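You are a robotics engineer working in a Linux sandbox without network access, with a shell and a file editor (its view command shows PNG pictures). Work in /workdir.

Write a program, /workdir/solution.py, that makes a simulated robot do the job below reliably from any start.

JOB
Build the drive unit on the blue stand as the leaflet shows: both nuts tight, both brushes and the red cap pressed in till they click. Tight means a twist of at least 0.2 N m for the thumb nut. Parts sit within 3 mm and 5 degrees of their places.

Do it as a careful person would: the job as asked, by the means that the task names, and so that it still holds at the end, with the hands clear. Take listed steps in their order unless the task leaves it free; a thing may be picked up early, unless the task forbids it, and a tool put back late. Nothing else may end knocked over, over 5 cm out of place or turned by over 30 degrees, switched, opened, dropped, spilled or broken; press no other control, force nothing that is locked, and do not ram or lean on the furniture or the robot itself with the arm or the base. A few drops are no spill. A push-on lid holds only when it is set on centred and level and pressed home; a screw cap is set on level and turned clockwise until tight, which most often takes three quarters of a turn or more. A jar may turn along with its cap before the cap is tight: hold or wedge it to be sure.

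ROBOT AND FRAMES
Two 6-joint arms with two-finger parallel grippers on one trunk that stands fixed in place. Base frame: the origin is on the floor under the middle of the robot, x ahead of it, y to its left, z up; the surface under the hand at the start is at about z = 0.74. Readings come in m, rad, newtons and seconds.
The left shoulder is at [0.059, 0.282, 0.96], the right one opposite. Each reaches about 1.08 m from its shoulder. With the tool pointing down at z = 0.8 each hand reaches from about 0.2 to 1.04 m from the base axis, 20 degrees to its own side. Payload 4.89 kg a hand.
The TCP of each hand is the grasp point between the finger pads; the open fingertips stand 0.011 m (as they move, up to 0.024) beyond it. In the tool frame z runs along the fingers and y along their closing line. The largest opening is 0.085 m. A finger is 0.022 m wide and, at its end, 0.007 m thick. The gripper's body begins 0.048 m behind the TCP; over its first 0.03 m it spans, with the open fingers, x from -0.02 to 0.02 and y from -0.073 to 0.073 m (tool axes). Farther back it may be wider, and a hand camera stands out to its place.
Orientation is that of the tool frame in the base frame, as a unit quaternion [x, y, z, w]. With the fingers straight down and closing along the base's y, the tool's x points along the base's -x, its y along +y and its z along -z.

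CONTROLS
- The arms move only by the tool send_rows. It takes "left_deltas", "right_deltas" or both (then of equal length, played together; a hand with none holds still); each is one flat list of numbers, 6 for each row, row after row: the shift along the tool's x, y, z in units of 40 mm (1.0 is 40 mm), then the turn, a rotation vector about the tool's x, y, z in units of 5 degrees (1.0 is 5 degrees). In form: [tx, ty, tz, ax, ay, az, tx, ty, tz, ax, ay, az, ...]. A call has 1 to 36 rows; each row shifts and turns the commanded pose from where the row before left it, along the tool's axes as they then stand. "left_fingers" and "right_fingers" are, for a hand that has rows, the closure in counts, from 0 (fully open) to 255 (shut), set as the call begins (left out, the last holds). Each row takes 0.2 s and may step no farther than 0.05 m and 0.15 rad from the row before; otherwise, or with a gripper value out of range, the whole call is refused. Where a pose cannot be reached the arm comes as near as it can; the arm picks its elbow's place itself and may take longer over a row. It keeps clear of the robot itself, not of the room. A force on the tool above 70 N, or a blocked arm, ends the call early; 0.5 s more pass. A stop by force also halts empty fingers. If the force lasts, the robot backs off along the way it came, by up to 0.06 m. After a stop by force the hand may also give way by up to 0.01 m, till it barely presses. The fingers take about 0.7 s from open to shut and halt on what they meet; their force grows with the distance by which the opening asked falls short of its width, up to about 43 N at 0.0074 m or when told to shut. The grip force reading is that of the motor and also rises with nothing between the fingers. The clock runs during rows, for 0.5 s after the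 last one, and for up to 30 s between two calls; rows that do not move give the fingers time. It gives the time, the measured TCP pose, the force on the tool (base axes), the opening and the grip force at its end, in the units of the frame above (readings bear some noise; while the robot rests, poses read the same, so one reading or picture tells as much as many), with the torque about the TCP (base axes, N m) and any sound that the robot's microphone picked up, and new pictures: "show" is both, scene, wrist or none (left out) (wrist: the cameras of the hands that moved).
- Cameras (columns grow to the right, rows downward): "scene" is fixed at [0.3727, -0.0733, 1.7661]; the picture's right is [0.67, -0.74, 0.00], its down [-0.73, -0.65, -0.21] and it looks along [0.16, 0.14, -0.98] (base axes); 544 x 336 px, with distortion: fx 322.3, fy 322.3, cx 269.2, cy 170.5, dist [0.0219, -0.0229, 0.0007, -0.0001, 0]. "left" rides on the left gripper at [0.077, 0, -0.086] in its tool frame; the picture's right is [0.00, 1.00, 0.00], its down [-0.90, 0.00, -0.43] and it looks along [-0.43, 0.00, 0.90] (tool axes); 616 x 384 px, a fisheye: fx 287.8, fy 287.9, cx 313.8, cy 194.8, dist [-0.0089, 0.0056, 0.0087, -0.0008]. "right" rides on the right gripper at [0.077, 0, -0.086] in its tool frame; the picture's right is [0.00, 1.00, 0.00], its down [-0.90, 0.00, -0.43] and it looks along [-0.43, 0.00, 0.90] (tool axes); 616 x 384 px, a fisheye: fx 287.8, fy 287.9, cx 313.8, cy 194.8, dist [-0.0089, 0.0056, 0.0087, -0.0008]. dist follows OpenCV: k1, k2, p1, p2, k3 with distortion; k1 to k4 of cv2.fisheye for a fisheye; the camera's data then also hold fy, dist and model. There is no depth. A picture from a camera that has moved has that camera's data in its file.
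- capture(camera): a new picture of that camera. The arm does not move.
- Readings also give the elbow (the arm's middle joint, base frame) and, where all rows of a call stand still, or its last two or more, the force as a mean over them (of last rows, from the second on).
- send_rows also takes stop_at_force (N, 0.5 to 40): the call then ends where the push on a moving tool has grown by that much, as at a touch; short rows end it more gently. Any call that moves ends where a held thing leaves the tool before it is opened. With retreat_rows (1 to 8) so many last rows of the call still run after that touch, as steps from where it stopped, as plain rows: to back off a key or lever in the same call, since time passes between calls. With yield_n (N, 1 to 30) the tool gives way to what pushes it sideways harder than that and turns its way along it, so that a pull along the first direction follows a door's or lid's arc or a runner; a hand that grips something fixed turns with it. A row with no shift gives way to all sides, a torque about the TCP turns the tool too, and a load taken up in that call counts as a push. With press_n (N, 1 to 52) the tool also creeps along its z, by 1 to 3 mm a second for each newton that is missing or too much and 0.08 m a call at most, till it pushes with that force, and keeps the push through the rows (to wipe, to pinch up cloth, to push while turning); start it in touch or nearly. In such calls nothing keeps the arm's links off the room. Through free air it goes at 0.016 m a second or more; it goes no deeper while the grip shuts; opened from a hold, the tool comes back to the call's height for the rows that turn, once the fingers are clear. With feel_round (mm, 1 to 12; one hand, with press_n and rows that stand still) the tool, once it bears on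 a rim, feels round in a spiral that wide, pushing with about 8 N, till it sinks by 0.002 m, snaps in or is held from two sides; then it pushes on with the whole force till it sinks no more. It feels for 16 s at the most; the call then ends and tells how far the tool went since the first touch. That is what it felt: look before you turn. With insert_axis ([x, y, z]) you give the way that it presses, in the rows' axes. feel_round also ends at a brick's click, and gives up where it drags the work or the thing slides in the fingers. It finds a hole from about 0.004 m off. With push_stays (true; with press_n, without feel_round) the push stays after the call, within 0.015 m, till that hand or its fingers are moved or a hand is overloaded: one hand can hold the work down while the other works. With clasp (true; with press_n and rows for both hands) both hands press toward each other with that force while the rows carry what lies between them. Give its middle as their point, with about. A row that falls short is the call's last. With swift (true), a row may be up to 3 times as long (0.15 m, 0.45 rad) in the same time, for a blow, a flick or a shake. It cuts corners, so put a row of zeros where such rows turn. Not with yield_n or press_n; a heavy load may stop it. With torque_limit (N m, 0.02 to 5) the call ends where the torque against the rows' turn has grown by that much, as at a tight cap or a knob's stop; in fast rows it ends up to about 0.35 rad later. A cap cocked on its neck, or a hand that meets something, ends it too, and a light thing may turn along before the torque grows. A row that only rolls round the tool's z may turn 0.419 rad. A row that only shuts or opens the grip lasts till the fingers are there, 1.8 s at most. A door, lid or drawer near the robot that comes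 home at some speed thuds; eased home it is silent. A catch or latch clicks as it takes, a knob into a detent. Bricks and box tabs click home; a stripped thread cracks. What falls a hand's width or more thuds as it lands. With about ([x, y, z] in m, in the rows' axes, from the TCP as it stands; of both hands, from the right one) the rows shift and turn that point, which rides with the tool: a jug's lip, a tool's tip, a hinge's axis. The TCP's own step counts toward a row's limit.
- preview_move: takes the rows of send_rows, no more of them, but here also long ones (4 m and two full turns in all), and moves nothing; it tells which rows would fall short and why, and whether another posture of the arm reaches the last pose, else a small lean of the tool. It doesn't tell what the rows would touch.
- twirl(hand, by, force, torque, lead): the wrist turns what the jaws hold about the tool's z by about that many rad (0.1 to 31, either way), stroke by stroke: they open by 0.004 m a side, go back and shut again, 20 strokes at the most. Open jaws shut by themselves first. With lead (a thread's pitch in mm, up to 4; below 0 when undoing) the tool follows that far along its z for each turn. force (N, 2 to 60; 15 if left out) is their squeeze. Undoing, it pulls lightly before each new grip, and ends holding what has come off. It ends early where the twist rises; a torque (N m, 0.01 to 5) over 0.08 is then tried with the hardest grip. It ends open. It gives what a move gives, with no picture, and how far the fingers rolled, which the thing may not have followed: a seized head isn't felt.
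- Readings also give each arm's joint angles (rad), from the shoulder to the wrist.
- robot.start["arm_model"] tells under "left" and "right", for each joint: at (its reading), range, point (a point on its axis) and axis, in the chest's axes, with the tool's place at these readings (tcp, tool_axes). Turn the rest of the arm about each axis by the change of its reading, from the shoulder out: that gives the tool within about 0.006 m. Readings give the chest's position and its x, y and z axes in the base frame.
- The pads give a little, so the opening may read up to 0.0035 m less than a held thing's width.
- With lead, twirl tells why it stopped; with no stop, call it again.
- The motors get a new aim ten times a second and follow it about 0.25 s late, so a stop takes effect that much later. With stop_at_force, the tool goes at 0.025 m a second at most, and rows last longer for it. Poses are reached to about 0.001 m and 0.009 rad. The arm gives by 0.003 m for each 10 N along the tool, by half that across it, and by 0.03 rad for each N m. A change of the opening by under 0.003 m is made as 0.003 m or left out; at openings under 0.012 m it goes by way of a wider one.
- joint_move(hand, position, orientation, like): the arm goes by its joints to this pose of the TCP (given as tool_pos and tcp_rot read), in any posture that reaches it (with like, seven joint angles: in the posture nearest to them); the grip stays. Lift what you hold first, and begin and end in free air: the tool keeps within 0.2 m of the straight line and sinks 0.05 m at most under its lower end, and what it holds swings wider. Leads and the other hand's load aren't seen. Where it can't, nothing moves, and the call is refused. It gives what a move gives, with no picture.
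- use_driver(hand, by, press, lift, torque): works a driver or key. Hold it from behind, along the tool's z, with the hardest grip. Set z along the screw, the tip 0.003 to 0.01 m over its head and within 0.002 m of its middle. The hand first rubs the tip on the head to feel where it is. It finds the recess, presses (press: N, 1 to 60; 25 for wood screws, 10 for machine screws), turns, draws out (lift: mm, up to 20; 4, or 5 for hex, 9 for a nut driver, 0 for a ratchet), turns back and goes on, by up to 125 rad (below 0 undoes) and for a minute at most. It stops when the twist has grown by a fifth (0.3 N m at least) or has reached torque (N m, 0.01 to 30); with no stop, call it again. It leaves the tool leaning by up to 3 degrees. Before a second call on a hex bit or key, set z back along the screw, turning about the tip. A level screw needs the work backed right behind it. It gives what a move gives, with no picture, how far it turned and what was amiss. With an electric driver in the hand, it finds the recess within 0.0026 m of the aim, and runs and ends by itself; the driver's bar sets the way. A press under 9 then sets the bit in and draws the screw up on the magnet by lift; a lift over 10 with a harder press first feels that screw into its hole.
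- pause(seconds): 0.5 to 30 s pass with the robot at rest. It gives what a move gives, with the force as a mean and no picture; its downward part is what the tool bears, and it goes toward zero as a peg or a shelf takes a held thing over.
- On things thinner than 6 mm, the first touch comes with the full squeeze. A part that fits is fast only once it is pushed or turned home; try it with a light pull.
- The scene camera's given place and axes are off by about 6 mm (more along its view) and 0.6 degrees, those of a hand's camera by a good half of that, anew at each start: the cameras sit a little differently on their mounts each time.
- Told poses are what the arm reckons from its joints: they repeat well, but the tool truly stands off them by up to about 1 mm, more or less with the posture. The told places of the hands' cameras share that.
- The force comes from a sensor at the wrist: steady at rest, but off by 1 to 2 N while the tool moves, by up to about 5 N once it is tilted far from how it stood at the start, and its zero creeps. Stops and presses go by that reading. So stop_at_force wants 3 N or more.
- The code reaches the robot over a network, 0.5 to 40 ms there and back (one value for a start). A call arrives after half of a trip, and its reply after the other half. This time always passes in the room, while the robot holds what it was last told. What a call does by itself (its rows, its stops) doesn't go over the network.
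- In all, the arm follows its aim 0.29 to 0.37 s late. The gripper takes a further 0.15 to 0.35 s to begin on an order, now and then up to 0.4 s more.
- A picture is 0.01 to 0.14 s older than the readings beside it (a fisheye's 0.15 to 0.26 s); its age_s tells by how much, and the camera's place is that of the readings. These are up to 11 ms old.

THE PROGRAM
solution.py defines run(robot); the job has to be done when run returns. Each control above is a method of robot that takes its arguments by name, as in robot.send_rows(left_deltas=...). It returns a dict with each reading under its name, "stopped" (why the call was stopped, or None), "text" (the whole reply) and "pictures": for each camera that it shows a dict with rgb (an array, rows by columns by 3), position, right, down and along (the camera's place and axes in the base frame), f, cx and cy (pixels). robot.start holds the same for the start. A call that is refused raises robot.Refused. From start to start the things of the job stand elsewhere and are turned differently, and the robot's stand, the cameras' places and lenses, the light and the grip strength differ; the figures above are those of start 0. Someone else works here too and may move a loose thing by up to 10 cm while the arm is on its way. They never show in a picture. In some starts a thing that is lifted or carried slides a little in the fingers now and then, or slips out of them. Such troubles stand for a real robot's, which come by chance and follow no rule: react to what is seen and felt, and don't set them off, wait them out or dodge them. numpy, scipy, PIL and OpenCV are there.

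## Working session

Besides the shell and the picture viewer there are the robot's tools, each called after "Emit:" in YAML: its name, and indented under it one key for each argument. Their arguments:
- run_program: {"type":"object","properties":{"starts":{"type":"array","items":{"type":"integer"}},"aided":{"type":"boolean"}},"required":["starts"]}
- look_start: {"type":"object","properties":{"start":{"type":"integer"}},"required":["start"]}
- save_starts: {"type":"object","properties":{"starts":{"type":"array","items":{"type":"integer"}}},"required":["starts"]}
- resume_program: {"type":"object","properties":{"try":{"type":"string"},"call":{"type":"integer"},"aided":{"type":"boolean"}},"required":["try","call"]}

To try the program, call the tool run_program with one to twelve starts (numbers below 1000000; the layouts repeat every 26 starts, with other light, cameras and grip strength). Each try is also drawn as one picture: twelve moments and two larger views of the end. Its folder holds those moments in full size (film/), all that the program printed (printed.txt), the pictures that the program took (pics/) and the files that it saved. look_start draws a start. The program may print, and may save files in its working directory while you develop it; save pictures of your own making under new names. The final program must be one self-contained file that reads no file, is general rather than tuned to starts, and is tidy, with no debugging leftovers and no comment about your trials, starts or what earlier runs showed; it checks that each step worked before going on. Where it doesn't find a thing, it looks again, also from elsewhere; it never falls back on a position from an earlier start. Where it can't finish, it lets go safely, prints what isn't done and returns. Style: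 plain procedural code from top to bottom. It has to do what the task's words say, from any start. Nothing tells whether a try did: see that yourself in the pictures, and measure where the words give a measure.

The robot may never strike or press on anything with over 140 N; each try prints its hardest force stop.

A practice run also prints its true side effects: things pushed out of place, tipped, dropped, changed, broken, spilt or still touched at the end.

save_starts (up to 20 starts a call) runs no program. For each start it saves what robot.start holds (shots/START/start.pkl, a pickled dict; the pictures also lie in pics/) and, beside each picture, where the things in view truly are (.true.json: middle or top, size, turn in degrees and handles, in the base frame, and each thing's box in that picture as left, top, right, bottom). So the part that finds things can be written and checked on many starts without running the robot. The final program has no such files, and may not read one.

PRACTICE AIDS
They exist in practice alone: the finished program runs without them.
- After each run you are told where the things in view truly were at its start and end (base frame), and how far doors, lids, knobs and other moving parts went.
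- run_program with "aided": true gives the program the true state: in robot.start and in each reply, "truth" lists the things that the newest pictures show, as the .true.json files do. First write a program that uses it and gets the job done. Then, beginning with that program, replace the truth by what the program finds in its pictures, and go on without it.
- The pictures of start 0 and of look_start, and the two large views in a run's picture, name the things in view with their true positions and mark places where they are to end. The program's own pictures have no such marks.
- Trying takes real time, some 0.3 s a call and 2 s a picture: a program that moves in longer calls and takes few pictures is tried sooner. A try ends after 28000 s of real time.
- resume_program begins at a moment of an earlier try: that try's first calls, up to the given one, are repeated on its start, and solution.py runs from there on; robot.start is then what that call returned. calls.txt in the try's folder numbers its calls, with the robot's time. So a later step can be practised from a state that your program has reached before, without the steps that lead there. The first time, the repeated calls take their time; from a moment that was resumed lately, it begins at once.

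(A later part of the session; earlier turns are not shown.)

Emit:
run_program:
  starts: [125,142,27,30]
  aided: true

```text
start 125: the program ran to its end; ended at 1305 s after 630 calls; force stops 0; side effects: none; picture: runs/035_start125/film.png
truly, at the start (base frame, m): end shield middle [0.775, 0.186, 0.803], turned -15.0 degrees; field stack middle [0.753, 0.34, 0.763], turned -169.0 degrees; motor armature middle [0.564, -0.052, 0.761], turned 32.0 degrees; brush bracket middle [0.849, 0.034, 0.756], turned -138.0 degrees; ball bearing middle [0.708, -0.06, 0.759], turned -97.0 degrees; short sleeve middle [0.526, 0.145, 0.753], turned 129.0 degrees; long sleeve middle [0.706, 0.251, 0.746], turned -86.0 degrees; thick washer middle [0.6, 0.339, 0.758], turned -88.0 degrees; ball bearing middle [0.702, -0.114, 0.759], turned -97.0 degrees; short sleeve middle [0.762, 0.429, 0.753], turned 132.0 degrees; long sleeve middle [0.526, 0.295, 0.757], turned 9.0 degrees; thick washer middle [0.602, 0.285, 0.758], turned -88.0 degrees; shaft collar middle [0.545, -0.228, 0.747], turned -147.0 degrees; cooling fan middle [0.586, -0.086, 0.746], turned -101.0 degrees; belt pulley middle [0.585, 0.039, 0.749], turned -14.0 degrees; thumb nut middle [0.714, 0.092, 0.753], turned 127.0 degrees
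truly, at the end (base frame, m): end shield middle [0.715, 0.05, 0.843], turned -90.0 degrees; field stack middle [0.715, 0.05, 0.83], turned -90.0 degrees; motor armature middle [0.715, 0.05, 0.85], turned 174.0 degrees; brush bracket middle [0.715, 0.05, 0.878], turned -91.0 degrees; ball bearing middle [0.715, 0.05, 0.792], turned -84.0 degrees; short sleeve middle [0.676, 0.051, 0.801], turned 129.0 degrees; long sleeve middle [0.754, 0.05, 0.862], turned -86.0 degrees; thick washer middle [0.676, 0.051, 0.889], turned -84.0 degrees; ball bearing middle [0.715, 0.05, 0.892], turned -103.0 degrees; short sleeve middle [0.754, 0.05, 0.801], turned 172.0 degrees; long sleeve middle [0.676, 0.051, 0.862], turned 8.0 degrees; thick washer middle [0.754, 0.05, 0.889], turned -91.0 degrees; shaft collar middle [0.715, 0.05, 0.904], turned -147.0 degrees; cooling fan middle [0.715, 0.05, 0.918], turned -90.0 degrees; belt pulley middle [0.715, 0.05, 0.933], turned -14.0 degrees; thumb nut middle [0.754, 0.05, 0.898], turned 66.0 degrees
17.5 
   inhand [-0.01  0.2   0.  ] [ 0. -0.  0.] -1 0.49 0.49 #80
   pin rod's end [-0.57  0.22] 0.72 #81
   pin shaft's end [-0.81  0.24] 0.74 #82
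   before [-1.06 -0.18 57.9 ]
   advanced [-0.46  0.02  0.6 ] 0.00 F[0.6 1.3 1.1] Tz-0.05 o17.5 ['stopped in row 18  FORCE']
   pin rod's end [0.04 0.51] 0.79 #83
   pin rod's end [-0.41  0.21] 0.73 #84
   pin shaft's end [-0.73  0.36] 0.77 #85
== state 562: collar (array([-0.3 , -0.46,  0.29]), 0) 3439s cpu166 clock1177
   PLAN fan right 0 56 [1.18 0.02 1.19] True
   closely [-0.19  0.5  -0.  ] 0.78 0.76 #86
   grasp  F[ 0.6  1.2 -0.1] Tz-0.05 o55.4 
   inhand [0.08 0.83 0.55] [ 0.16 -1.43 -0.43] -10 0.70 0.70 #87
   pin rod's end [-0.56  0.14] 0.75 #88
   before [-0.9   0.89 42.96]
   advanced [ 0.34  0.09 -0.04] 0.00 F[0.7 2.  1.4] Tz-0.03 o55.4 ['stopped in row 15  FORCE']
   pin rod's end [-0.35  0.23] 0.71 #89
   pin shaft's end [-0.48  0.35] 0.81 #90
== state 580: fan (array([-0.3 , -0.46,  0.69]), 0) 3520s cpu170 clock1210
   PLAN pulley left 0 40 [1.29 0.   1.29] True
   closely [-0.35  0.27 -0.  ] 0.77 0.76 #91
   grasp  F[-0.5 -0.1  0.4] Tz0.00 o39.6 
   inhand [-0.08  0.2  -0.63] [0.08 0.28 0.05] -11 0.55 0.52 #92
   pin rod's end [-0.76  0.71] 0.73 #93
   before [-0.42  0.29 31.53]
   advanced [-0.22 -0.01  1.43] 0.00 F[-1.   0.5  1.3] Tz0.01 o39.6 ['stopped in row 12  FORCE']
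   pin rod's end [-0.2  -0.26] 0.69 #94
   pin shaft's end [-0.21  0.17] 0.65 #95
== state 599: pulley (array([-0.3 , -0.46,  0.69]), 0) 3602s cpu174 clock1248
   PLAN cap right 0 17 [1.18 0.02 2.71] True
   closely [0.19 0.63 0.  ] 0.91 0.85 #96
   grasp  F[0.5 1.1 0.7] Tz-0.03 o16.8 
   inhand [ 0.02  0.56 -0.2 ] [ 0.26 -0.57  0.08] -11 0.78 0.77 #97
   pin rod's end [-0.93  0.58] 0.75 #98
   pin shaft's end [-0.49  0.42] 0.61 #99
   before [-1.42  0.08 11.6 ]
   advanced [-0.42  0.18  1.4 ] 0.00 F[0.  1.4 1.5] Tz-0.07 o16.8 ['stopped in row 9 ( FORCE']
   pin rod's end [-0.97  0.44] 0.74 #100
== state 618: cap  3682s cpu176 clock1284
   press -0.04 [ 0.13 -0.03  1.36] F[-0.3  1.   4.9] Tz-0.03 o0.0 
   press -1.54 [ 0.23 -0.03  1.26] F[-0.4  0.9  6.6] Tz-0.04 o0.0 
   press -3.04 [0.23 0.07 1.16] F[-0.5  1.   8.7] Tz-0.04 o0.0 
   press -4.54 [-0.17  0.07  0.16] F[-0.1  0.9 10.1] Tz-0.03 o0.0 ['heard: snap']
   press -6.04 [0.03 0.07 0.16] F[ 0.   0.9 12.4] Tz-0.03 o0.0 
   press -7.54 [0.23 0.17 0.06] F[-0.4  0.8 15.2] Tz-0.02 o0.0 
   press -9.04 [0.03 0.07 0.06] F[-0.1  1.  17.3] Tz-0.04 o0.0 
The drive unit is built.

start 142: the program ran to its end; ended at 1317 s after 658 calls; force stops 0; side effects: none; picture: runs/035_start142/film.png
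truly, at the start (base frame, m): end shield middle [0.751, 0.164, 0.803], turned 89.0 degrees; field stack middle [0.745, 0.283, 0.763], turned -55.0 degrees; motor armature middle [0.628, 0.01, 0.766], turned 106.0 degrees; brush bracket middle [0.759, -0.004, 0.763], turned -121.0 degrees; ball bearing middle [0.582, -0.074, 0.759], turned -90.0 degrees; short sleeve middle [0.452, 0.075, 0.753], turned -116.0 degrees; long sleeve middle [0.424, 0.361, 0.757], turned 98.0 degrees; thick washer middle [0.494, 0.351, 0.758], turned -86.0 degrees; ball bearing middle [0.582, -0.128, 0.759], turned -90.0 degrees; short sleeve middle [0.63, 0.192, 0.753], turned -108.0 degrees; long sleeve middle [0.656, 0.158, 0.757], turned 72.0 degrees; thick washer middle [0.498, 0.297, 0.758], turned -86.0 degrees; shaft collar middle [0.679, 0.118, 0.749], turned -44.0 degrees; cooling fan middle [0.758, 0.035, 0.746], turned 57.0 degrees; belt pulley middle [0.51, 0.016, 0.749], turned -23.0 degrees; thumb nut middle [0.533, 0.414, 0.747], turned 36.0 degrees
truly, at the end (base frame, m): end shield middle [0.615, 0.05, 0.843], turned 91.0 degrees; field stack middle [0.615, 0.05, 0.83], turned -89.0 degrees; motor armature middle [0.615, 0.05, 0.85], turned -43.0 degrees; brush bracket middle [0.615, 0.05, 0.878], turned -89.0 degrees; ball bearing middle [0.615, 0.05, 0.792], turned -93.0 degrees; short sleeve middle [0.654, 0.05, 0.801], turned -115.0 degrees; long sleeve middle [0.576, 0.05, 0.862], turned 99.0 degrees; thick washer middle [0.654, 0.051, 0.889], turned -83.0 degrees; ball bearing middle [0.615, 0.05, 0.892], turned -100.0 degrees; short sleeve middle [0.576, 0.049, 0.801], turned -107.0 degrees; long sleeve middle [0.654, 0.051, 0.862], turned 73.0 degrees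; thick washer middle [0.576, 0.049, 0.889], turned -82.0 degrees; shaft collar middle [0.615, 0.05, 0.904], turned 16.0 degrees; cooling fan middle [0.615, 0.05, 0.918], turned 61.0 degrees; belt pulley middle [0.615, 0.05, 0.933], turned -21.0 degrees; thumb nut middle [0.654, 0.051, 0.898], turned -54.0 degrees
o0.0 ['heard: snap']
   press -6.20 [15.   17.69] -0.26 [0.81 0.22] F[ 1.1 18.4  6.1] Tz-0.23 o0.0 ['heard: snap']
   PLAN collar left -45 17.80 [1.79 1.58 6.88] True
   closely [-0.6  0.   0. ] 0.88 0.82 #77
   grasp  F[2.  2.5 3.9] Tz0.11 o17.6 
   inhand [ 0.    0.04 -0.  ] [ 0. -0. -0.] -1 0.77 0.77 #78
   pin rod's end [-0.25  0.74] 0.74 #79
   before [ 0.02  0.99 57.82]
   advanced [0.08 1.04 6.23] 7.61 F[ 0.6 -1.   1.6] Tz0.11 o17.6 
   stuck? 0.49 6.95 0.67 0.13 #80
== state 591: collar (array([-0.07,  0.07,  0.29]), 0) 3163s cpu197 clock1199
   PLAN fan left 0 56 [1.18 0.03 1.21] True
   closely [-0.37  0.82 -0.  ] 0.87 0.78 #81
   grasp  F[0.2 0.  0.8] Tz0.04 o55.6 
   inhand [0.04 0.43 0.2 ] [ 0.06 -1.44 -0.  ] -10 0.69 0.68 #82
   pin rod's end [-0.5  -0.67] 0.78 #83
   before [-0.04  0.66 43.21]
   advanced [-0.04  0.36  0.41] 0.00 F[0.3 0.  1.4] Tz0.03 o55.6 ['stopped in row 13  FORCE']
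   pin rod's end [-0.76 -0.4 ] 0.77 #84
   pin shaft's end [-0.64  0.41] 0.80 #85
== state 609: fan (array([-0.07,  0.07,  0.69]), 0) 3243s cpu200 clock1231
   PLAN pulley left 0 40 [1.29 0.   1.29] True
   closely [ 0.05  0.14 -0.  ] 0.77 0.68 #86
   grasp  F[ 0.2 -0.2  1.2] Tz0.03 o39.6 
   inhand [0.   0.27 0.  ] [0. 0. 0.] -1 0.58 0.58 #87
   pin rod's end [-0.25  0.02] 0.77 #88
   before [-0.67  1.43 31.2 ]
   advanced [-0.57  0.53  0.8 ] 0.00 F[0.4 0.  1.4] Tz0.00 o39.6 ['stopped in row 11  FORCE']
   pin rod's end [-0.61 -0.36] 0.70 #89
   pin shaft's end [-0.45  0.52] 0.68 #90
== state 627: pulley (array([-0.07,  0.07,  0.69]), 0) 3317s cpu203 clock1262
   PLAN cap right 0 17 [1.38 0.   2.88] True
   closely [-0.61  0.52 -0.  ] 0.92 0.86 #91
   grasp  F[-1.   0.1  0.1] Tz0.00 o16.8 
   inhand [ 0.05  0.35 -0.31] [ 0.12 -1.71 -0.33] -11 0.82 0.82 #92
   pin rod's end [-0.23 -0.64] 0.73 #93
   pin shaft's end [-0.31  0.56] 0.51 #94
   before [-0.    0.1  12.38]
   advanced [0.3  0.4  1.68] 0.00 F[-0.1  0.1  1.1] Tz0.00 o16.8 ['stopped in row 9 ( FORCE']
   pin rod's end [-0.62 -0.59] 0.72 #95
== state 647: cap  3397s cpu206 clock1298
   press -0.14 [0.44 0.07 1.16] F[-0.5  0.7  4.4] Tz0.00 o0.0 
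   press -1.64 [0.54 0.17 1.06] F[-0.9  0.2  6.5] Tz0.00 o0.0 
   press -3.14 [0.64 0.27 0.96] F[-0.7  0.2  8.4] Tz0.01 o0.0 
   press -4.64 [ 0.74  0.17 -0.04] F[-0.5  0.7 10.6] Tz0.01 o0.0 ['heard: snap']
   press -6.14 [ 0.24  0.27 -0.14] F[-0.4  1.  11.8] Tz-0.01 o0.0 
   press -7.64 [ 0.64 -0.13 -0.04] F[-0.8  0.5 15.5] Tz0.01 o0.0 
The drive unit is built.

start 27: the program ran to its end; ended at 1192 s after 599 calls; force stops 0; side effects: none; picture: runs/035_start27/film.png
truly, at the start (base frame, m): end shield middle [0.729, 0.186, 0.803], turned -100.0 degrees; field stack middle [0.668, 0.34, 0.763], turned -84.0 degrees; motor armature middle [0.587, 0.135, 0.76], turned -66.0 degrees; brush bracket middle [0.707, 0.066, 0.756], turned -180.0 degrees; ball bearing middle [0.582, -0.074, 0.759], turned -90.0 degrees; short sleeve middle [0.687, 0.263, 0.753], turned 35.0 degrees; long sleeve middle [0.733, 0.252, 0.757], turned -148.0 degrees; thick washer middle [0.504, 0.335, 0.758], turned -89.0 degrees; ball bearing middle [0.582, -0.128, 0.759], turned -90.0 degrees; short sleeve middle [0.58, 0.204, 0.762], turned 165.0 degrees; long sleeve middle [0.507, 0.397, 0.757], turned -29.0 degrees; thick washer middle [0.505, 0.281, 0.758], turned -90.0 degrees; shaft collar middle [0.563, -0.281, 0.749], turned -179.0 degrees; cooling fan middle [0.497, 0.086, 0.746], turned -111.0 degrees; belt pulley middle [0.432, 0.006, 0.749], turned -145.0 degrees; thumb nut middle [0.429, 0.232, 0.747], turned 40.0 degrees
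truly, at the end (base frame, m): end shield middle [0.615, 0.05, 0.843], turned -90.0 degrees; field stack middle [0.615, 0.05, 0.83], turned -90.0 degrees; motor armature middle [0.615, 0.05, 0.85], turned -156.0 degrees; brush bracket middle [0.615, 0.05, 0.878], turned 90.0 degrees; ball bearing middle [0.615, 0.05, 0.892], turned -100.0 degrees; short sleeve middle [0.653, 0.05, 0.801], turned 36.0 degrees; long sleeve middle [0.576, 0.05, 0.862], turned -148.0 degrees; thick washer middle [0.576, 0.05, 0.889], turned -90.0 degrees; ball bearing middle [0.615, 0.05, 0.792], turned -86.0 degrees; short sleeve middle [0.575, 0.05, 0.801], turned 165.0 degrees; long sleeve middle [0.654, 0.05, 0.862], turned -29.0 degrees; thick washer middle [0.654, 0.05, 0.889], turned -90.0 degrees; shaft collar middle [0.615, 0.051, 0.904], turned -86.0 degrees; cooling fan middle [0.615, 0.05, 0.918], turned -119.0 degrees; belt pulley middle [0.615, 0.05, 0.933], turned -144.0 degrees; thumb nut middle [0.576, 0.05, 0.904], turned 38.0 degrees
[ 0.03  0.22 -0.  ] 0.83 0.80 #85
   grasp  F[0.  0.6 0.5] Tz0.03 o55.7 ['hardest press of base, trunk or arm so far: 69 N', 'stops so far: 1']
   inhand [ 0.02 -0.05  0.04] [ 0.01 -1.15  0.07] -12 0.75 0.72 #86
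   before [ 0.56  1.3  43.34]
   advanced [-0.14  0.4   0.84] 0.00 F[0.2 0.5 1.2] Tz0.01 o55.7 ['hardest press of base, trunk or arm so far: 69 N', 'stops so far: 1', 'stopped in row 14  FORCE']
   pin shaft's end [-0.39  0.45] 0.87 #87
== state 552: fan (array([-0.21,  0.18,  0.7 ]), 0) 2495s cpu213 clock1117
   PLAN pulley left 0 40 [1.29 0.   1.29] True
   closely [-0.13  0.36 -0.  ] 0.74 0.69 #88
   grasp  F[0.8 0.3 0.4] Tz0.01 o39.2 ['hardest press of base, trunk or arm so far: 69 N', 'stops so far: 1']
   inhand [0.03 0.   0.  ] [-0.   -0.01  0.  ] -1 0.64 0.64 #89
   before [-0.56  0.71 30.29]
   advanced [-0.46 -0.19  0.59] 0.00 F[0.2 1.  1.8] Tz0.01 o39.2 ['hardest press of base, trunk or arm so far: 69 N', 'stops so far: 1', 'stopped in row 12  FORCE']
   pin shaft's end [-0.05  0.54] 0.71 #90
== state 570: pulley (array([-0.22,  0.18,  0.7 ]), 0) 2549s cpu216 clock1146
   PLAN cap left 0 17 [1.18 0.02 2.71] True
   closely [-0.03  0.24  0.  ] 0.93 0.85 #91
   grasp  F[0.6 0.2 0.9] Tz0.02 o16.8 ['hardest press of base, trunk or arm so far: 69 N', 'stops so far: 1']
   inhand [ 0.06  0.03 -0.59] [ 0.01 -1.66  0.04] -9 0.85 0.83 #92
   pin shaft's end [-0.14  0.41] 0.74 #93
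   before [ 0.13 -0.22 12.89]
   advanced [ 0.03 -0.02  2.09] 0 F[0.7 0.6 2.2] Tz0.02 o16.8 ['hardest press of base, trunk or arm so far: 69 N', 'stops so far: 1', 'stopped in row 9 ( FORCE']
== state 588: cap  2600s cpu218 clock1174
   press -0.44 [ 0.44 -0.66  0.96] F[0.6 1.1 4.9] Tz0.01 o0.0 ['hardest press of base, trunk or arm so far: 69 N', 'stops so far: 1']
   press -1.94 [ 0.64 -0.76  0.86] F[0.7 1.  6.9] Tz0.01 o0.0 ['hardest press of base, trunk or arm so far: 69 N', 'stops so far: 1']
   press -3.44 [ 0.44 -0.96  0.66] F[0.1 0.9 9. ] Tz0.00 o0.0 ['hardest press of base, trunk or arm so far: 69 N', 'stops so far: 1']
   press -4.94 [-0.06 -1.06 -0.24] F[ 0.9  1.  11.9] Tz0.01 o0.0 ['heard: snap', 'hardest press of base, trunk or arm so far: 69 N', 'stops so far: 1']
   press -6.44 [ 0.44 -0.36 -0.34] F[ 0.1  0.5 13.3] Tz0.01 o0.0 ['hardest press of base, trunk or arm so far: 69 N', 'stops so far: 1']
   press -7.94 [ 0.24 -0.66 -0.44] F[ 0.3  1.1 17.4] Tz0.01 o0.0 ['hardest press of base, trunk or arm so far: 69 N', 'stops so far: 1']
The drive unit is built.

start 30: the program ran to its end; ended at 1706 s after 848 calls; force stops 0; side effects: none; picture: runs/035_start30/film.png
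truly, at the start (base frame, m): end shield middle [0.747, 0.171, 0.803], turned 116.0 degrees; field stack middle [0.689, 0.278, 0.763], turned -76.0 degrees; motor armature middle [0.721, -0.16, 0.76], turned 84.0 degrees; brush bracket middle [0.678, -0.026, 0.756], turned -13.0 degrees; ball bearing middle [0.582, -0.074, 0.759], turned -90.0 degrees; short sleeve middle [0.713, 0.091, 0.753], turned 0.0 degrees; long sleeve middle [0.517, 0.108, 0.757], turned 156.0 degrees; thick washer middle [0.448, 0.323, 0.758], turned -84.0 degrees; ball bearing middle [0.582, -0.128, 0.759], turned -90.0 degrees; short sleeve middle [0.63, 0.132, 0.746], turned -180.0 degrees; long sleeve middle [0.756, 0.345, 0.757], turned 137.0 degrees; thick washer middle [0.455, 0.269, 0.758], turned -84.0 degrees; shaft collar middle [0.423, -0.238, 0.747], turned 131.0 degrees; cooling fan middle [0.485, 0.044, 0.746], turned -165.0 degrees; belt pulley middle [0.447, -0.048, 0.749], turned 14.0 degrees; thumb nut middle [0.762, 0.06, 0.747], turned 31.0 degrees
truly, at the end (base frame, m): end shield middle [0.444, 0.043, 0.756], turned -180.0 degrees; field stack middle [0.612, 0.051, 0.803], turned -94.0 degrees; motor armature middle [0.612, 0.051, 0.848], turned 51.0 degrees; brush bracket middle [0.61, 0.195, 0.756], turned 129.0 degrees; ball bearing middle [0.582, -0.073, 0.759], turned -90.0 degrees; short sleeve middle [0.499, -0.031, 0.746], turned -35.0 degrees; long sleeve middle [0.498, 0.078, 0.747], turned 144.0 degrees; thick washer middle [0.448, 0.323, 0.758], turned -84.0 degrees; ball bearing middle [0.431, 0.033, 0.754], turned 49.0 degrees; short sleeve middle [0.474, 0.082, 0.761], turned 82.0 degrees; long sleeve middle [0.654, 0.051, 0.835], turned 149.0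 degrees; thick washer middle [0.633, 0.009, 0.747], turned -173.0 degrees; shaft collar middle [0.423, -0.238, 0.747], turned 131.0 degrees; cooling fan middle [0.474, -0.008, 0.746], turned 128.0 degrees; belt pulley middle [0.447, -0.048, 0.749], turned 14.0 degrees; thumb nut middle [0.762, 0.06, 0.747], turned 31.0 degrees
 pin rod's end [ 0.49 -0.47] 0.34 #52
   pin rod's end [ 0.28 -0.48] 0.28 #53
   pin shaft's end [-1.42 -1.56] 0.26 #54
   stuck? 0.06 4.34 0.07 0.01 #55
== state 342: long sleeve (array([ -0.27,   0.57, -27.5 ]), 0) 1689s cpu185 clock738
   PLAN long sleeve right -60 12.90 [2.79 1.67 8.05] True
   closely [ 3.99 -1.09 -5.96] 0.29 0.15 #56
   search long sleeve []
   truth long sleeve [(array([498.,  78., 747.]), 90), (array([654.,  51., 835.]), 0)]
Setback: no long sleeve could be taken up
== state 407: long sleeve  1915s cpu212 clock854
   PLAN long sleeve right -60 12.90 [1.77 1.77 7.13] True
   closely [ 5.31 -1.71 -5.8 ] 0.29 0.16 #57
   search long sleeve []
   truth long sleeve [(array([498.,  78., 747.]), 90), (array([654.,  51., 835.]), 0)]
Setback: no long sleeve could be taken up
== state 473: long sleeve  2184s cpu279 clock982
   PLAN long sleeve left -75 12.90 [2.26 1.07 7.45] True
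   closely [-0.99  0.86  2.53] 0.44 0.38 #58
   search long sleeve []
   truth long sleeve [(array([498.,  78., 747.]), 90), (array([654.,  51., 835.]), 0)]
Setback: no long sleeve could be taken up
== state 542: long sleeve  2417s cpu327 clock1122
Setback: no long sleeve could be taken up
== state 595: long sleeve  2599s cpu375 clock1223
   PLAN long sleeve right 0 12.90 [0.79 1.19 3.49] True
   closely [0.01 1.21 0.71] 0.30 0.47 #59
   search long sleeve []
   truth long sleeve [(array([498.,  78., 747.]), 90), (array([654.,  51., 835.]), 0)]
Setback: no long sleeve could be taken up
== state 661: long sleeve  2820s cpu423 clock1346
   PLAN long sleeve left -75 12.90 [ 2.4   6.58 13.1 ] True
   closely [-0.38  1.96 -0.  ] 0.44 0.37 #60
   search long sleeve []
   truth long sleeve [(array([498.,  78., 747.]), 90), (array([654.,  51., 835.]), 0)]
Setback: no long sleeve could be taken up
== state 728: long sleeve  3069s cpu484 clock1478
Setback: no long sleeve could be taken up
== state 781: long sleeve  3272s cpu516 clock1577
   PLAN long sleeve right -75 12.90 [2.26 2.89 9.26] True
   closely [  7.52   3.71 -15.47] 0.44 0.56 #61
   search long sleeve []
   truth long sleeve [(array([498.,  78., 747.]), 90), (array([654.,  51., 835.]), 0)]
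Setback: no long sleeve could be taken up
== state 847: long sleeve  3537s cpu575 clock1701
STEP FAILED could not fit the long sleeve
Not finished: could not fit the long sleeve. The steps with these parts are not done: long sleeve, long sleeve, bracket, bearing, washer, washer, nut, nut, brush, brush, collar, fan, pulley, cap.
```

```bash
cd /workdir; grep -v "pin " runs/035_start30/printed.txt | cut -c1-220 | head -110
```

```text
SETUP washer 999 ('left', 0)
   closely [-0.19  0.31  0.  ] 0.86 0.68 #0
   grasp  F[0.  0.3 0.3] Tz0.02 o17.5 
   inhand [-0.01  0.15  0.  ] [ 0. -0. -0.] -1 0.61 0.61 #1
   down [-0.32 -0.76  3.3 ] F[-0.5 -0.1  1.2] Tz0.03 o17.5 ['stopped in row 4 ( FORCE']
SETUP cap 999 ('right', 30)
   closely [-0.34  0.21  0.  ] 0.87 0.86 #2
   grasp  F[ 1.6 -1.7 -1.2] Tz0.21 o16.8 
   inhand [0.06 0.47 0.03] [ 0. -0.  0.] -1 0.89 0.89 #3
   down [0.4  0.02 0.48] F[-1.7  1.4  2.3] Tz0.12 o16.8 ['stopped in row 6 ( FORCE']
SETUP bracket 120 ('right', 60)
   closely [0.23 0.05 0.  ] 0.74 0.71 #4
   grasp  F[ 3.2 -2.9  0.5] Tz0.58 o58.0 
   inhand [ 0.01  0.65 -0.01] [-0.01  0.   -0.01] -1 0.08 0.08 #5
   down [ 0.55 -0.78  0.06] F[ 1.7 -2.5 -2.3] Tz0.51 o58.0 ['stopped in row 7 ( FORCE']
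   search bracket [(array([610., 195., 756.]), np.float64(0.77), 180)]
   truth bracket [(array([610., 195., 756.]), 180)]
SETUP fan 105 ('left', -45)
   closely [0.2  0.62 0.  ] 0.76 0.68 #6
   grasp  F[-1.5  0.5 -0.6] Tz0.07 o55.6 
   inhand [-0.02  0.58 -0.04] [-0.02  0.01  0.02] -1 0.65 0.65 #7
   down [ 0.04  0.51 -0.47] F[-0.9 -0.1  0.4] Tz0.05 o55.6 ['stopped in row 6 ( FORCE']
   search fan [(array([473.,  26., 746.]), np.float64(0.71), 180)]
   truth fan [(array([473.,  26., 746.]), 180)]
   PLAN shield left 0 5.70 [0.65 0.08 0.89] True
   closely [ 0.62  0.38 -0.  ] 0.77 0.71 #8
   grasp  F[-0.8  0.   0.3] Tz0.01 o5.6 
   inhand [0.03 0.44 0.02] [-0.03  0.01  0.01] -1 0.73 0.73 #9
   before [-0.7  -0.07  9.62]
   advanced [-0.16 -0.28  0.03] 0.00 F[-0.4  0.6  0.9] Tz0.01 o5.6 ['stopped in row 7 ( FORCE']
== state 180: shield (array([-0.27, -0.25, -0.  ]), 0) 879s cpu132 clock380
   PLAN bearing right 0 30 [1.29 0.04 2.22] True
   closely [0.19 0.32 0.  ] 0.82 0.75 #12
   grasp  F[-0.3 -0.3  0.5] Tz0.03 o29.5 
   inhand [-0.03  0.49 -0.34] [ 0.05  0.04 -0.32] -12 0.76 0.75 #13
   before [1.33 1.54 8.86]
   advanced [0.13 0.64 4.96] 5.50 F[0.4 0.  2.5] Tz0.02 o29.5 
   stuck? 0.49 4.47 0.53 0.04 #16
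== state 201: bearing (array([-0.27, -0.25, -0.5 ]), 0) 955s cpu135 clock419
   PLAN short sleeve left -60 12.70 [2.97 1.15 8.37] True
   closely [-0.39 -0.33  0.  ] 0.84 0.78 #17
   grasp  F[-1.3  1.2  0.1] Tz0.12 o12.7 
   inhand [ 0.35 -0.   -1.56] [ -0.07 -11.29  -0.01] -9 0.66 0.46 #18
   inhand [ 0.28 -0.   -1.66] [ -0.12 -11.67  -0.02] -9 0.73 0.47 #19
   inhand [-0.  0.  0.] [0. 0. 0.] -1 0.70 0.70 #20
   before [  0.27   0.71 120.15]
   advanced [  0.03  -0.07 107.42] 9.22 F[-1.9  0.7 -2.3] Tz0.12 o12.7 ['stopped in row 7 ( FORCE']
   inhand [-0. -0.  0.] [0. 0. 0.] -1 0.50 0.50 #21
   advanced [ -0.17   0.73 103.22] 9.22 F[-1.6  1.3 -0.6] Tz0.15 o12.7 ['stopped in row 7 ( FORCE']
   inhand [-0. -0.  0.] [-0.  0.  0.] -1 0.47 0.47 #22
   advanced [-0.83  0.41  8.15] 9.22 F[-1.8  1.1  0. ] Tz0.15 o12.7 
   stuck? 0.65 3.95 0.74 -0.04 #23
== state 231: short sleeve (array([-0.27, -0.44, -0.5 ]), 0) 1083s cpu139 clock475
   PLAN short sleeve left -30 12.70 [1.49 1.09 5.16] True
   closely [0.46 0.37 0.  ] 0.85 0.78 #24
   grasp  F[-1.2  1.1  0.2] Tz0.06 o12.7 
   inhand [-0.01  0.04  0.  ] [ 0. -0. -0.] -1 0.57 0.57 #25
   before [  1.2    0.61 120.41]
   advanced [  0.8   -0.19 116.31] 0.00 F[-1.1  1.3  0.1] Tz0.05 o12.7 ['stopped in row 5 ( FORCE']
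   inhand [-0.29 -0.    0.38] [-0.   18.17 -0.02] -3 0.70 0.53 #26
   advanced [  0.7    0.49 119.35] 0.00 F[-1.4  0.9  0.2] Tz0.14 o12.7 ['stopped in row 3 ( FORCE']
   felt [  1.05  -2.8  119.46] F[-0.4  1.6  8.7] Tz0.14 o12.7 ['the left tool went since the first touch: [0.0002, -0.0028, 0.0001]']
   inhand [ 0.4   0.   -0.42] [-0.09 16.61 -0.17] -3 0.52 0.42 #27
   advanced [-1.14  0.81  4.97] 0.00 F[-1.8  1.1  1.6] Tz0.21 o12.7 ['stopped in row 26  FORCE']
   inhand [ 0.17  0.02 -0.3 ] [-0.01 18.04 -0.01] -6 0.20 0.17 #28
   advanced [-1.04  1.11  6.67] 0.00 F[-1.8  2.1  1.8] Tz0.26 o12.7 ['stopped in row 3 ( FORCE']
   felt [-1.37  3.81  0.9 ] F[-1.6  1.5  1.6] Tz0.23 o12.7 ['the left tool went since the first touch: [-0.0005, 0.0031, -0.0052]', 'stopped in row 3 (left hand): it sank and bears again, or is held from two sides; the c
== state 260: short sleeve (array([  3.73, -18.06, -15.5 ]), 89) 1307s cpu145 clock547
   PLAN field left 0 56 [0.68 0.   0.69] True
   closely [-0.21  0.25  0.  ] 0.71 0.61 #29
   grasp  F[-0.1  0.3  0.5] Tz-0.01 o55.9 
   inhand [ 0.09  0.7  -0.57] [ 0.29 -0.59  0.13] -20 0.61 0.61 #30
   before [ 0.3  -0.07 92.47]
   advanced [ 0.04  0.43 -5.03] 0.00 F[ 0.1  0.2 -3.7] Tz0.01 o55.9 
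   stuck? -0.01 4.10 0.04 0.04 #32
== state 278: field (array([ -8.27,  -2.25, -27.  ]), 0) 1373s cpu149 clock584
   PLAN armature right -60 23.60 [3.65 1.53 7.7 ] True
   closely [-0.4   0.48 -1.64] 0.69 0.65 #33
   grasp  F[ 1.5 -2.6  0.9] Tz-0.02 o23.6 
   inhand [-6.26  0.31  4.04] [  0.11 -44.25  -0.51] -67 0.61 0.39 #34
   inhand [-0.05  0.11  0.02] [-0.   -0.    0.01] -1 0.57 0.57 #35
   inhand [-0.04  0.1   0.01] [-0.    0.01  0.  ] -1 0.65 0.65 #36
   inhand [-0.01 -0.01  0.  ] [ 0.01 -0.   -0.01] -1 0.63 0.63 #38
   before [ 1.03  2.04 52.58]
   advanced [ 1.14  0.92 14.57] 0.00 F[-1.1 -1.5 -4.4] Tz0.07 o23.6 ['stopped in row 12  FORCE']
   inhand [-0.01  0.19  0.  ] [ 0.01 -0.    0.01] -1 0.51 0.51 #40
   advanced [ 1.4   1.6  14.78] 0.00 F[-0.6 -0.8 -5.6] Tz0.05 o23.6 ['stopped in row 4 ( FORCE']
   felt [1.55 0.22 3.77] F[-1.2 -0.3 -3. ] Tz0.08 o23.6 ['the right tool went since the first touch: [-0.0014, 0.0011, -0.0109]', 'stopped in row 3 (right hand): it sank and bears again, or is held from two sides; the co
   stuck? 0.48 4.59 0.48 -0.10 #44
== state 308: armature (array([-3.27,  0.75, -1.75]), 2) 1555s cpu172 clock668
   PLAN long sleeve left 0 12.90 [0.79 0.   2.3 ] True
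   closely [-8.56 -3.27 -0.  ] 0.10 0.11 #45
   search long sleeve []
   truth long sleeve [(array([498.,  78., 747.]), 90), (array([756., 345., 757.]), 0)]
   PLAN long sleeve left 0 12.90 [0.79 0.   2.3 ] True
   closely [-0.35  0.57 -0.  ] 0.75 0.56 #46
   grasp  F[0.  0.1 0.7] Tz0.02 o12.7 
   inhand [-0.22  0.09 -0.01] [ 0.07  2.42 -0.01] -10 0.26 0.22 #47
   inhand [-0.13  0.11 -0.16] [ 0.12  1.28 -0.01] -12 0.26 0.20 #48
   before [ 0.05  0.76 63.9 ]
   advanced [-0.15  0.06 -5.2 ] 0.00 F[-0.2 -0.4  0.4] Tz0.01 o12.7 
   stuck? 0.06 4.34 0.07 0.01 #55
== state 342: long sleeve (array([ -0.27,   0.57, -27.5 ]), 0) 1689s cpu185 clock738
   PLAN long sleeve right -60 12.90 [2.79 1.67 8.05] True
   closely [ 3.99 -1.09 -5.96] 0.29 0.15 #56
   search long sleeve []
   truth long sleeve [(array([498.,  78., 747.]), 90), (array([654.,  51., 835.]), 0)]
Setback: no long sleeve could be taken up
== state 407: long sleeve  1915s cpu212 clock854
   PLAN long sleeve right -60 12.90 [1.77 1.77 7.13] True
```

```bash
cd /workdir; grep -v "pin " runs/035_start27/printed.txt | sed "s/'hardest press of base, trunk or arm so far: /HP/; s/'stops so far/st/" | cut -c1-220 | grep -n -E "SETUP|Setback|pushed|NONE|search|truth|PLAN|HP" | head -70
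```

```text
1:SETUP brush 999 ('right', 90)
6:SETUP collar 999 None
7:   PLAN shield left 0 5.70 [0.65 0.12 0.93] True
14:   PLAN bearing right 0 30 [1.29 0.04 2.22] True
22:   PLAN short sleeve left 30 12.70 [1.49 1.02 5.07] True
29:   PLAN short sleeve left -30 12.70 [1.49 1.07 5.14] True
36:   PLAN field left 0 56 [0.68 0.   0.68] True
43:   PLAN armature left -75 23.60 [3.61 1.   6.77] True
53:   PLAN long sleeve left 0 12.90 [0.79 0.   2.3 ] True
60:   PLAN long sleeve left 0 12.90 [0.79 0.   2.3 ] True
67:   PLAN bracket left 30 56.50 [2.43 1.59 5.56] True
74:   PLAN bearing right 0 30 [1.6  0.   3.47] True
82:   PLAN washer left 0 18 [1.  0.5 2.2] True
90:   PLAN washer left 0 18 [1.  0.5 2.2] True
98:   PLAN nut right 0 25 [1.   0.01 1.01] True
105:   PLAN nut left 0 25 [1. 0. 1.] True
115:   PLAN brush NONE [611.21   2.82 752.44]
116:   search brush []
117:   truth brush []
118:   PLAN brush right -90 13.70 [1.88 0.15 2.68] True
125:   PLAN brush NONE [611.27   3.25 752.84]
126:   pushed brush [ -3.94 -46.58  12.83] [-90.   0.   0.] [-25.57  -0.01   1.37] F[1.6 1.8 1.5] Tz-0.03 o0.0 ['stopped in row 8 ( FORCE']
127:   search brush [(array([597.,  -1., 753.]), np.float64(0.64), 90)]
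128:   truth brush []
129:   PLAN brush right -30 13.70 [ 1.93  9.03 13.2 ] False
131:Setback: the fingers met something on their way to the brush
133:   PLAN brush left -30 13.70 [ 2.24  8.79 17.  ] True
135:   grasp  F[-0.3  3.7  4. ] Tz-0.22 o14.1 [HP69 N', st: 1']
138:   advanced [ 1.15  1.63 -0.33] 0.00 F[ 1.1 -1.3 -0.3] Tz-0.19 o14.1 [HP69 N', st: 1']
140:   press 5.80 [0.5 0.3] 11.66 [-0.18  0.52] F[ 0.6 -0.5  0.8] Tz-0.06 o0.0 [HP69 N', st: 1']
141:   press 4.60 [0.3 0.6] 9.16 [-0.18  0.42] F[ 0.8 -0.7  0.4] Tz-0.07 o0.0 [HP69 N', st: 1']
142:   press 3.40 [1.2 0.6] 6.56 [-0.18  0.32] F[1.  0.2 0.1] Tz-0.10 o0.0 [HP69 N', st: 1']
143:   press 2.20 [ 1.  -0.1] 4.66 [-0.08  0.42] F[ 1.1  0.  -0.3] Tz-0.10 o0.0 [HP69 N', st: 1']
144:   press 1.00 [2.9 0.7] 3.26 [0.02 0.42] F[ 0.8  1.9 -0.1] Tz-0.09 o0.0 [HP69 N', st: 1']
145:   press -0.20 [7.1 5.1] 2.76 [0.32 0.32] F[0.3 6.1 0.2] Tz-0.08 o0.0 [HP69 N', st: 1']
146:   press -1.40 [9.71 8.89] 2.36 [-0.18  0.02] F[-0.8  8.7  1.1] Tz-0.11 o0.0 [HP69 N', st: 1']
147:   press -2.60 [12.1  11.59] 1.86 [-0.38  0.12] F[ 0.4 11.1  1.6] Tz-0.16 o0.0 [HP69 N', st: 1']
148:   press -3.80 [13.21 12.19] -0.04 [-0.18  0.32] F[-1.4 12.2  2. ] Tz-0.14 o0.0 ['heard: snap, snap', HP69 N', st: 1']
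149:   press -5.00 [15.61 14.69] -0.14 [-0.18  0.42] F[-1.8 14.6  1.8] Tz-0.15 o0.0 [HP69 N', st: 1']
150:   press -6.20 [18.41 17.69] -0.34 [-0.18  0.52] F[-1.6 17.4  1.8] Tz-0.17 o0.0 [HP69 N', st: 1']
151:   PLAN collar right -45 17.80 [1.79 1.65 6.95] True
153:   grasp  F[-2.6  0.3  1.1] Tz-0.29 o17.6 [HP69 N', st: 1']
156:   advanced [-0.75  0.44  6.38] 6.75 F[-1.8 -0.3  1.1] Tz0.08 o17.6 [HP69 N', st: 1', 'stopped in row 17  FORCE']
159:   PLAN fan left 0 56 [1.18 0.02 1.19] True
161:   grasp  F[0.  0.6 0.5] Tz0.03 o55.7 [HP69 N', st: 1']
164:   advanced [-0.14  0.4   0.84] 0.00 F[0.2 0.5 1.2] Tz0.01 o55.7 [HP69 N', st: 1', 'stopped in row 14  FORCE']
166:   PLAN pulley left 0 40 [1.29 0.   1.29] True
168:   grasp  F[0.8 0.3 0.4] Tz0.01 o39.2 [HP69 N', st: 1']
171:   advanced [-0.46 -0.19  0.59] 0.00 F[0.2 1.  1.8] Tz0.01 o39.2 [HP69 N', st: 1', 'stopped in row 12  FORCE']
173:   PLAN cap left 0 17 [1.18 0.02 2.71] True
175:   grasp  F[0.6 0.2 0.9] Tz0.02 o16.8 [HP69 N', st: 1']
178:   advanced [ 0.03 -0.02  2.09] 0 F[0.7 0.6 2.2] Tz0.02 o16.8 [HP69 N', st: 1', 'stopped in row 9 ( FORCE']
180:   press -0.44 [ 0.44 -0.66  0.96] F[0.6 1.1 4.9] Tz0.01 o0.0 [HP69 N', st: 1']
181:   press -1.94 [ 0.64 -0.76  0.86] F[0.7 1.  6.9] Tz0.01 o0.0 [HP69 N', st: 1']
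182:   press -3.44 [ 0.44 -0.96  0.66] F[0.1 0.9 9. ] Tz0.00 o0.0 [HP69 N', st: 1']
183:   press -4.94 [-0.06 -1.06 -0.24] F[ 0.9  1.  11.9] Tz0.01 o0.0 ['heard: snap', HP69 N', st: 1']
184:   press -6.44 [ 0.44 -0.36 -0.34] F[ 0.1  0.5 13.3] Tz0.01 o0.0 [HP69 N', st: 1']
185:   press -7.94 [ 0.24 -0.66 -0.44] F[ 0.3  1.1 17.4] Tz0.01 o0.0 [HP69 N', st: 1']
```

```bash
cd /workdir; cat vv.py; python3 vv.py runs/035_start30 24 25 26 27 28 31; sed -n '/state 231/,/state 278/p' runs/035_start30/printed.txt | cut -c1-400; sed -n '232,264p' runs/035_start30/calls.txt | cut -c1-200
```

```text
from dims import *
import sys
build_shapes();VV=load_vv(sys.argv[1]);sel=sys.argv[2:]
ims=[]
for n,(k,tag,v,p) in enumerate(VV):
    if sel and not any(s in (k,tag,str(n),k+':'+tag) for s in sel): continue
    im=draw(unpack(v),[(k,p)],size=400,margin=22);cv2.putText(im,f'{n} {k} {tag}',(3,14),0,.5,(0,255,255),1);ims.append(im)
grid(ims,'view/a.png',cols=min(4,len(ims)) if len(ims)!=6 else 3)
== state 231: short sleeve (array([-0.27, -0.44, -0.5 ]), 0) 1083s cpu139 clock475
   PLAN short sleeve left -30 12.70 [1.49 1.09 5.16] True
   closely [0.46 0.37 0.  ] 0.85 0.78 #24
   grasp  F[-1.2  1.1  0.2] Tz0.06 o12.7 
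   inhand [-0.01  0.04  0.  ] [ 0. -0. -0.] -1 0.57 0.57 #25
   before [  1.2    0.61 120.41]
   advanced [  0.8   -0.19 116.31] 0.00 F[-1.1  1.3  0.1] Tz0.05 o12.7 ['stopped in row 5 ( FORCE']
   inhand [-0.29 -0.    0.38] [-0.   18.17 -0.02] -3 0.70 0.53 #26
   advanced [  0.7    0.49 119.35] 0.00 F[-1.4  0.9  0.2] Tz0.14 o12.7 ['stopped in row 3 ( FORCE']
   felt [  1.05  -2.8  119.46] F[-0.4  1.6  8.7] Tz0.14 o12.7 ['the left tool went since the first touch: [0.0002, -0.0028, 0.0001]']
   inhand [ 0.4   0.   -0.42] [-0.09 16.61 -0.17] -3 0.52 0.42 #27
   advanced [-1.14  0.81  4.97] 0.00 F[-1.8  1.1  1.6] Tz0.21 o12.7 ['stopped in row 26  FORCE']
   inhand [ 0.17  0.02 -0.3 ] [-0.01 18.04 -0.01] -6 0.20 0.17 #28
   advanced [-1.04  1.11  6.67] 0.00 F[-1.8  2.1  1.8] Tz0.26 o12.7 ['stopped in row 3 ( FORCE']
   felt [-1.37  3.81  0.9 ] F[-1.6  1.5  1.6] Tz0.23 o12.7 ['the left tool went since the first touch: [-0.0005, 0.0031, -0.0052]', 'stopped in row 3 (left hand): it sank and bears again, or is held from two sides; the commanded pose is now the measured one']
== state 260: short sleeve (array([  3.73, -18.06, -15.5 ]), 89) 1307s cpu145 clock547
   PLAN field left 0 56 [0.68 0.   0.69] True
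   closely [-0.21  0.25  0.  ] 0.71 0.61 #29
   grasp  F[-0.1  0.3  0.5] Tz-0.01 o55.9 
   inhand [ 0.09  0.7  -0.57] [ 0.29 -0.59  0.13] -20 0.61 0.61 #30
   before [ 0.3  -0.07 92.47]
   advanced [ 0.04  0.43 -5.03] 0.00 F[ 0.1  0.2 -3.7] Tz0.01 o55.9 
   pin rod's end [ 1.88 -0.05] 0.07 #31
   stuck? -0.01 4.10 0.04 0.04 #32
== state 278: field (array([ -8.27,  -2.25, -27.  ]), 0) 1373s cpu149 clock584
232 481.5 s send_rows
233 481.5 s capture
234 484.3 s send_rows
235 484.3 s capture
236 487.9 s send_rows
237 487.9 s capture
238 489.5 s send_rows
239 491.3 s send_rows
240 492.6 s send_rows
241 494.4 s send_rows
242 497.9 s send_rows
243 497.9 s capture
244 499.9 s send_rows
245 501.4 s send_rows
246 501.4 s capture
247 503.4 s send_rows
248 504.6 s send_rows
249 521.8 s send_rows
250 521.8 s capture
251 523.8 s send_rows
252 529.5 s send_rows
253 529.5 s capture
254 531.2 s send_rows
255 532.4 s send_rows
256 542.5 s send_rows
257 543.8 s send_rows
258 546.0 s send_rows
259 546.0 s capture
260 547.0 s pause
261 554.2 s send_rows
262 554.2 s capture
263 556.5 s send_rows
264 556.5 s capture
```

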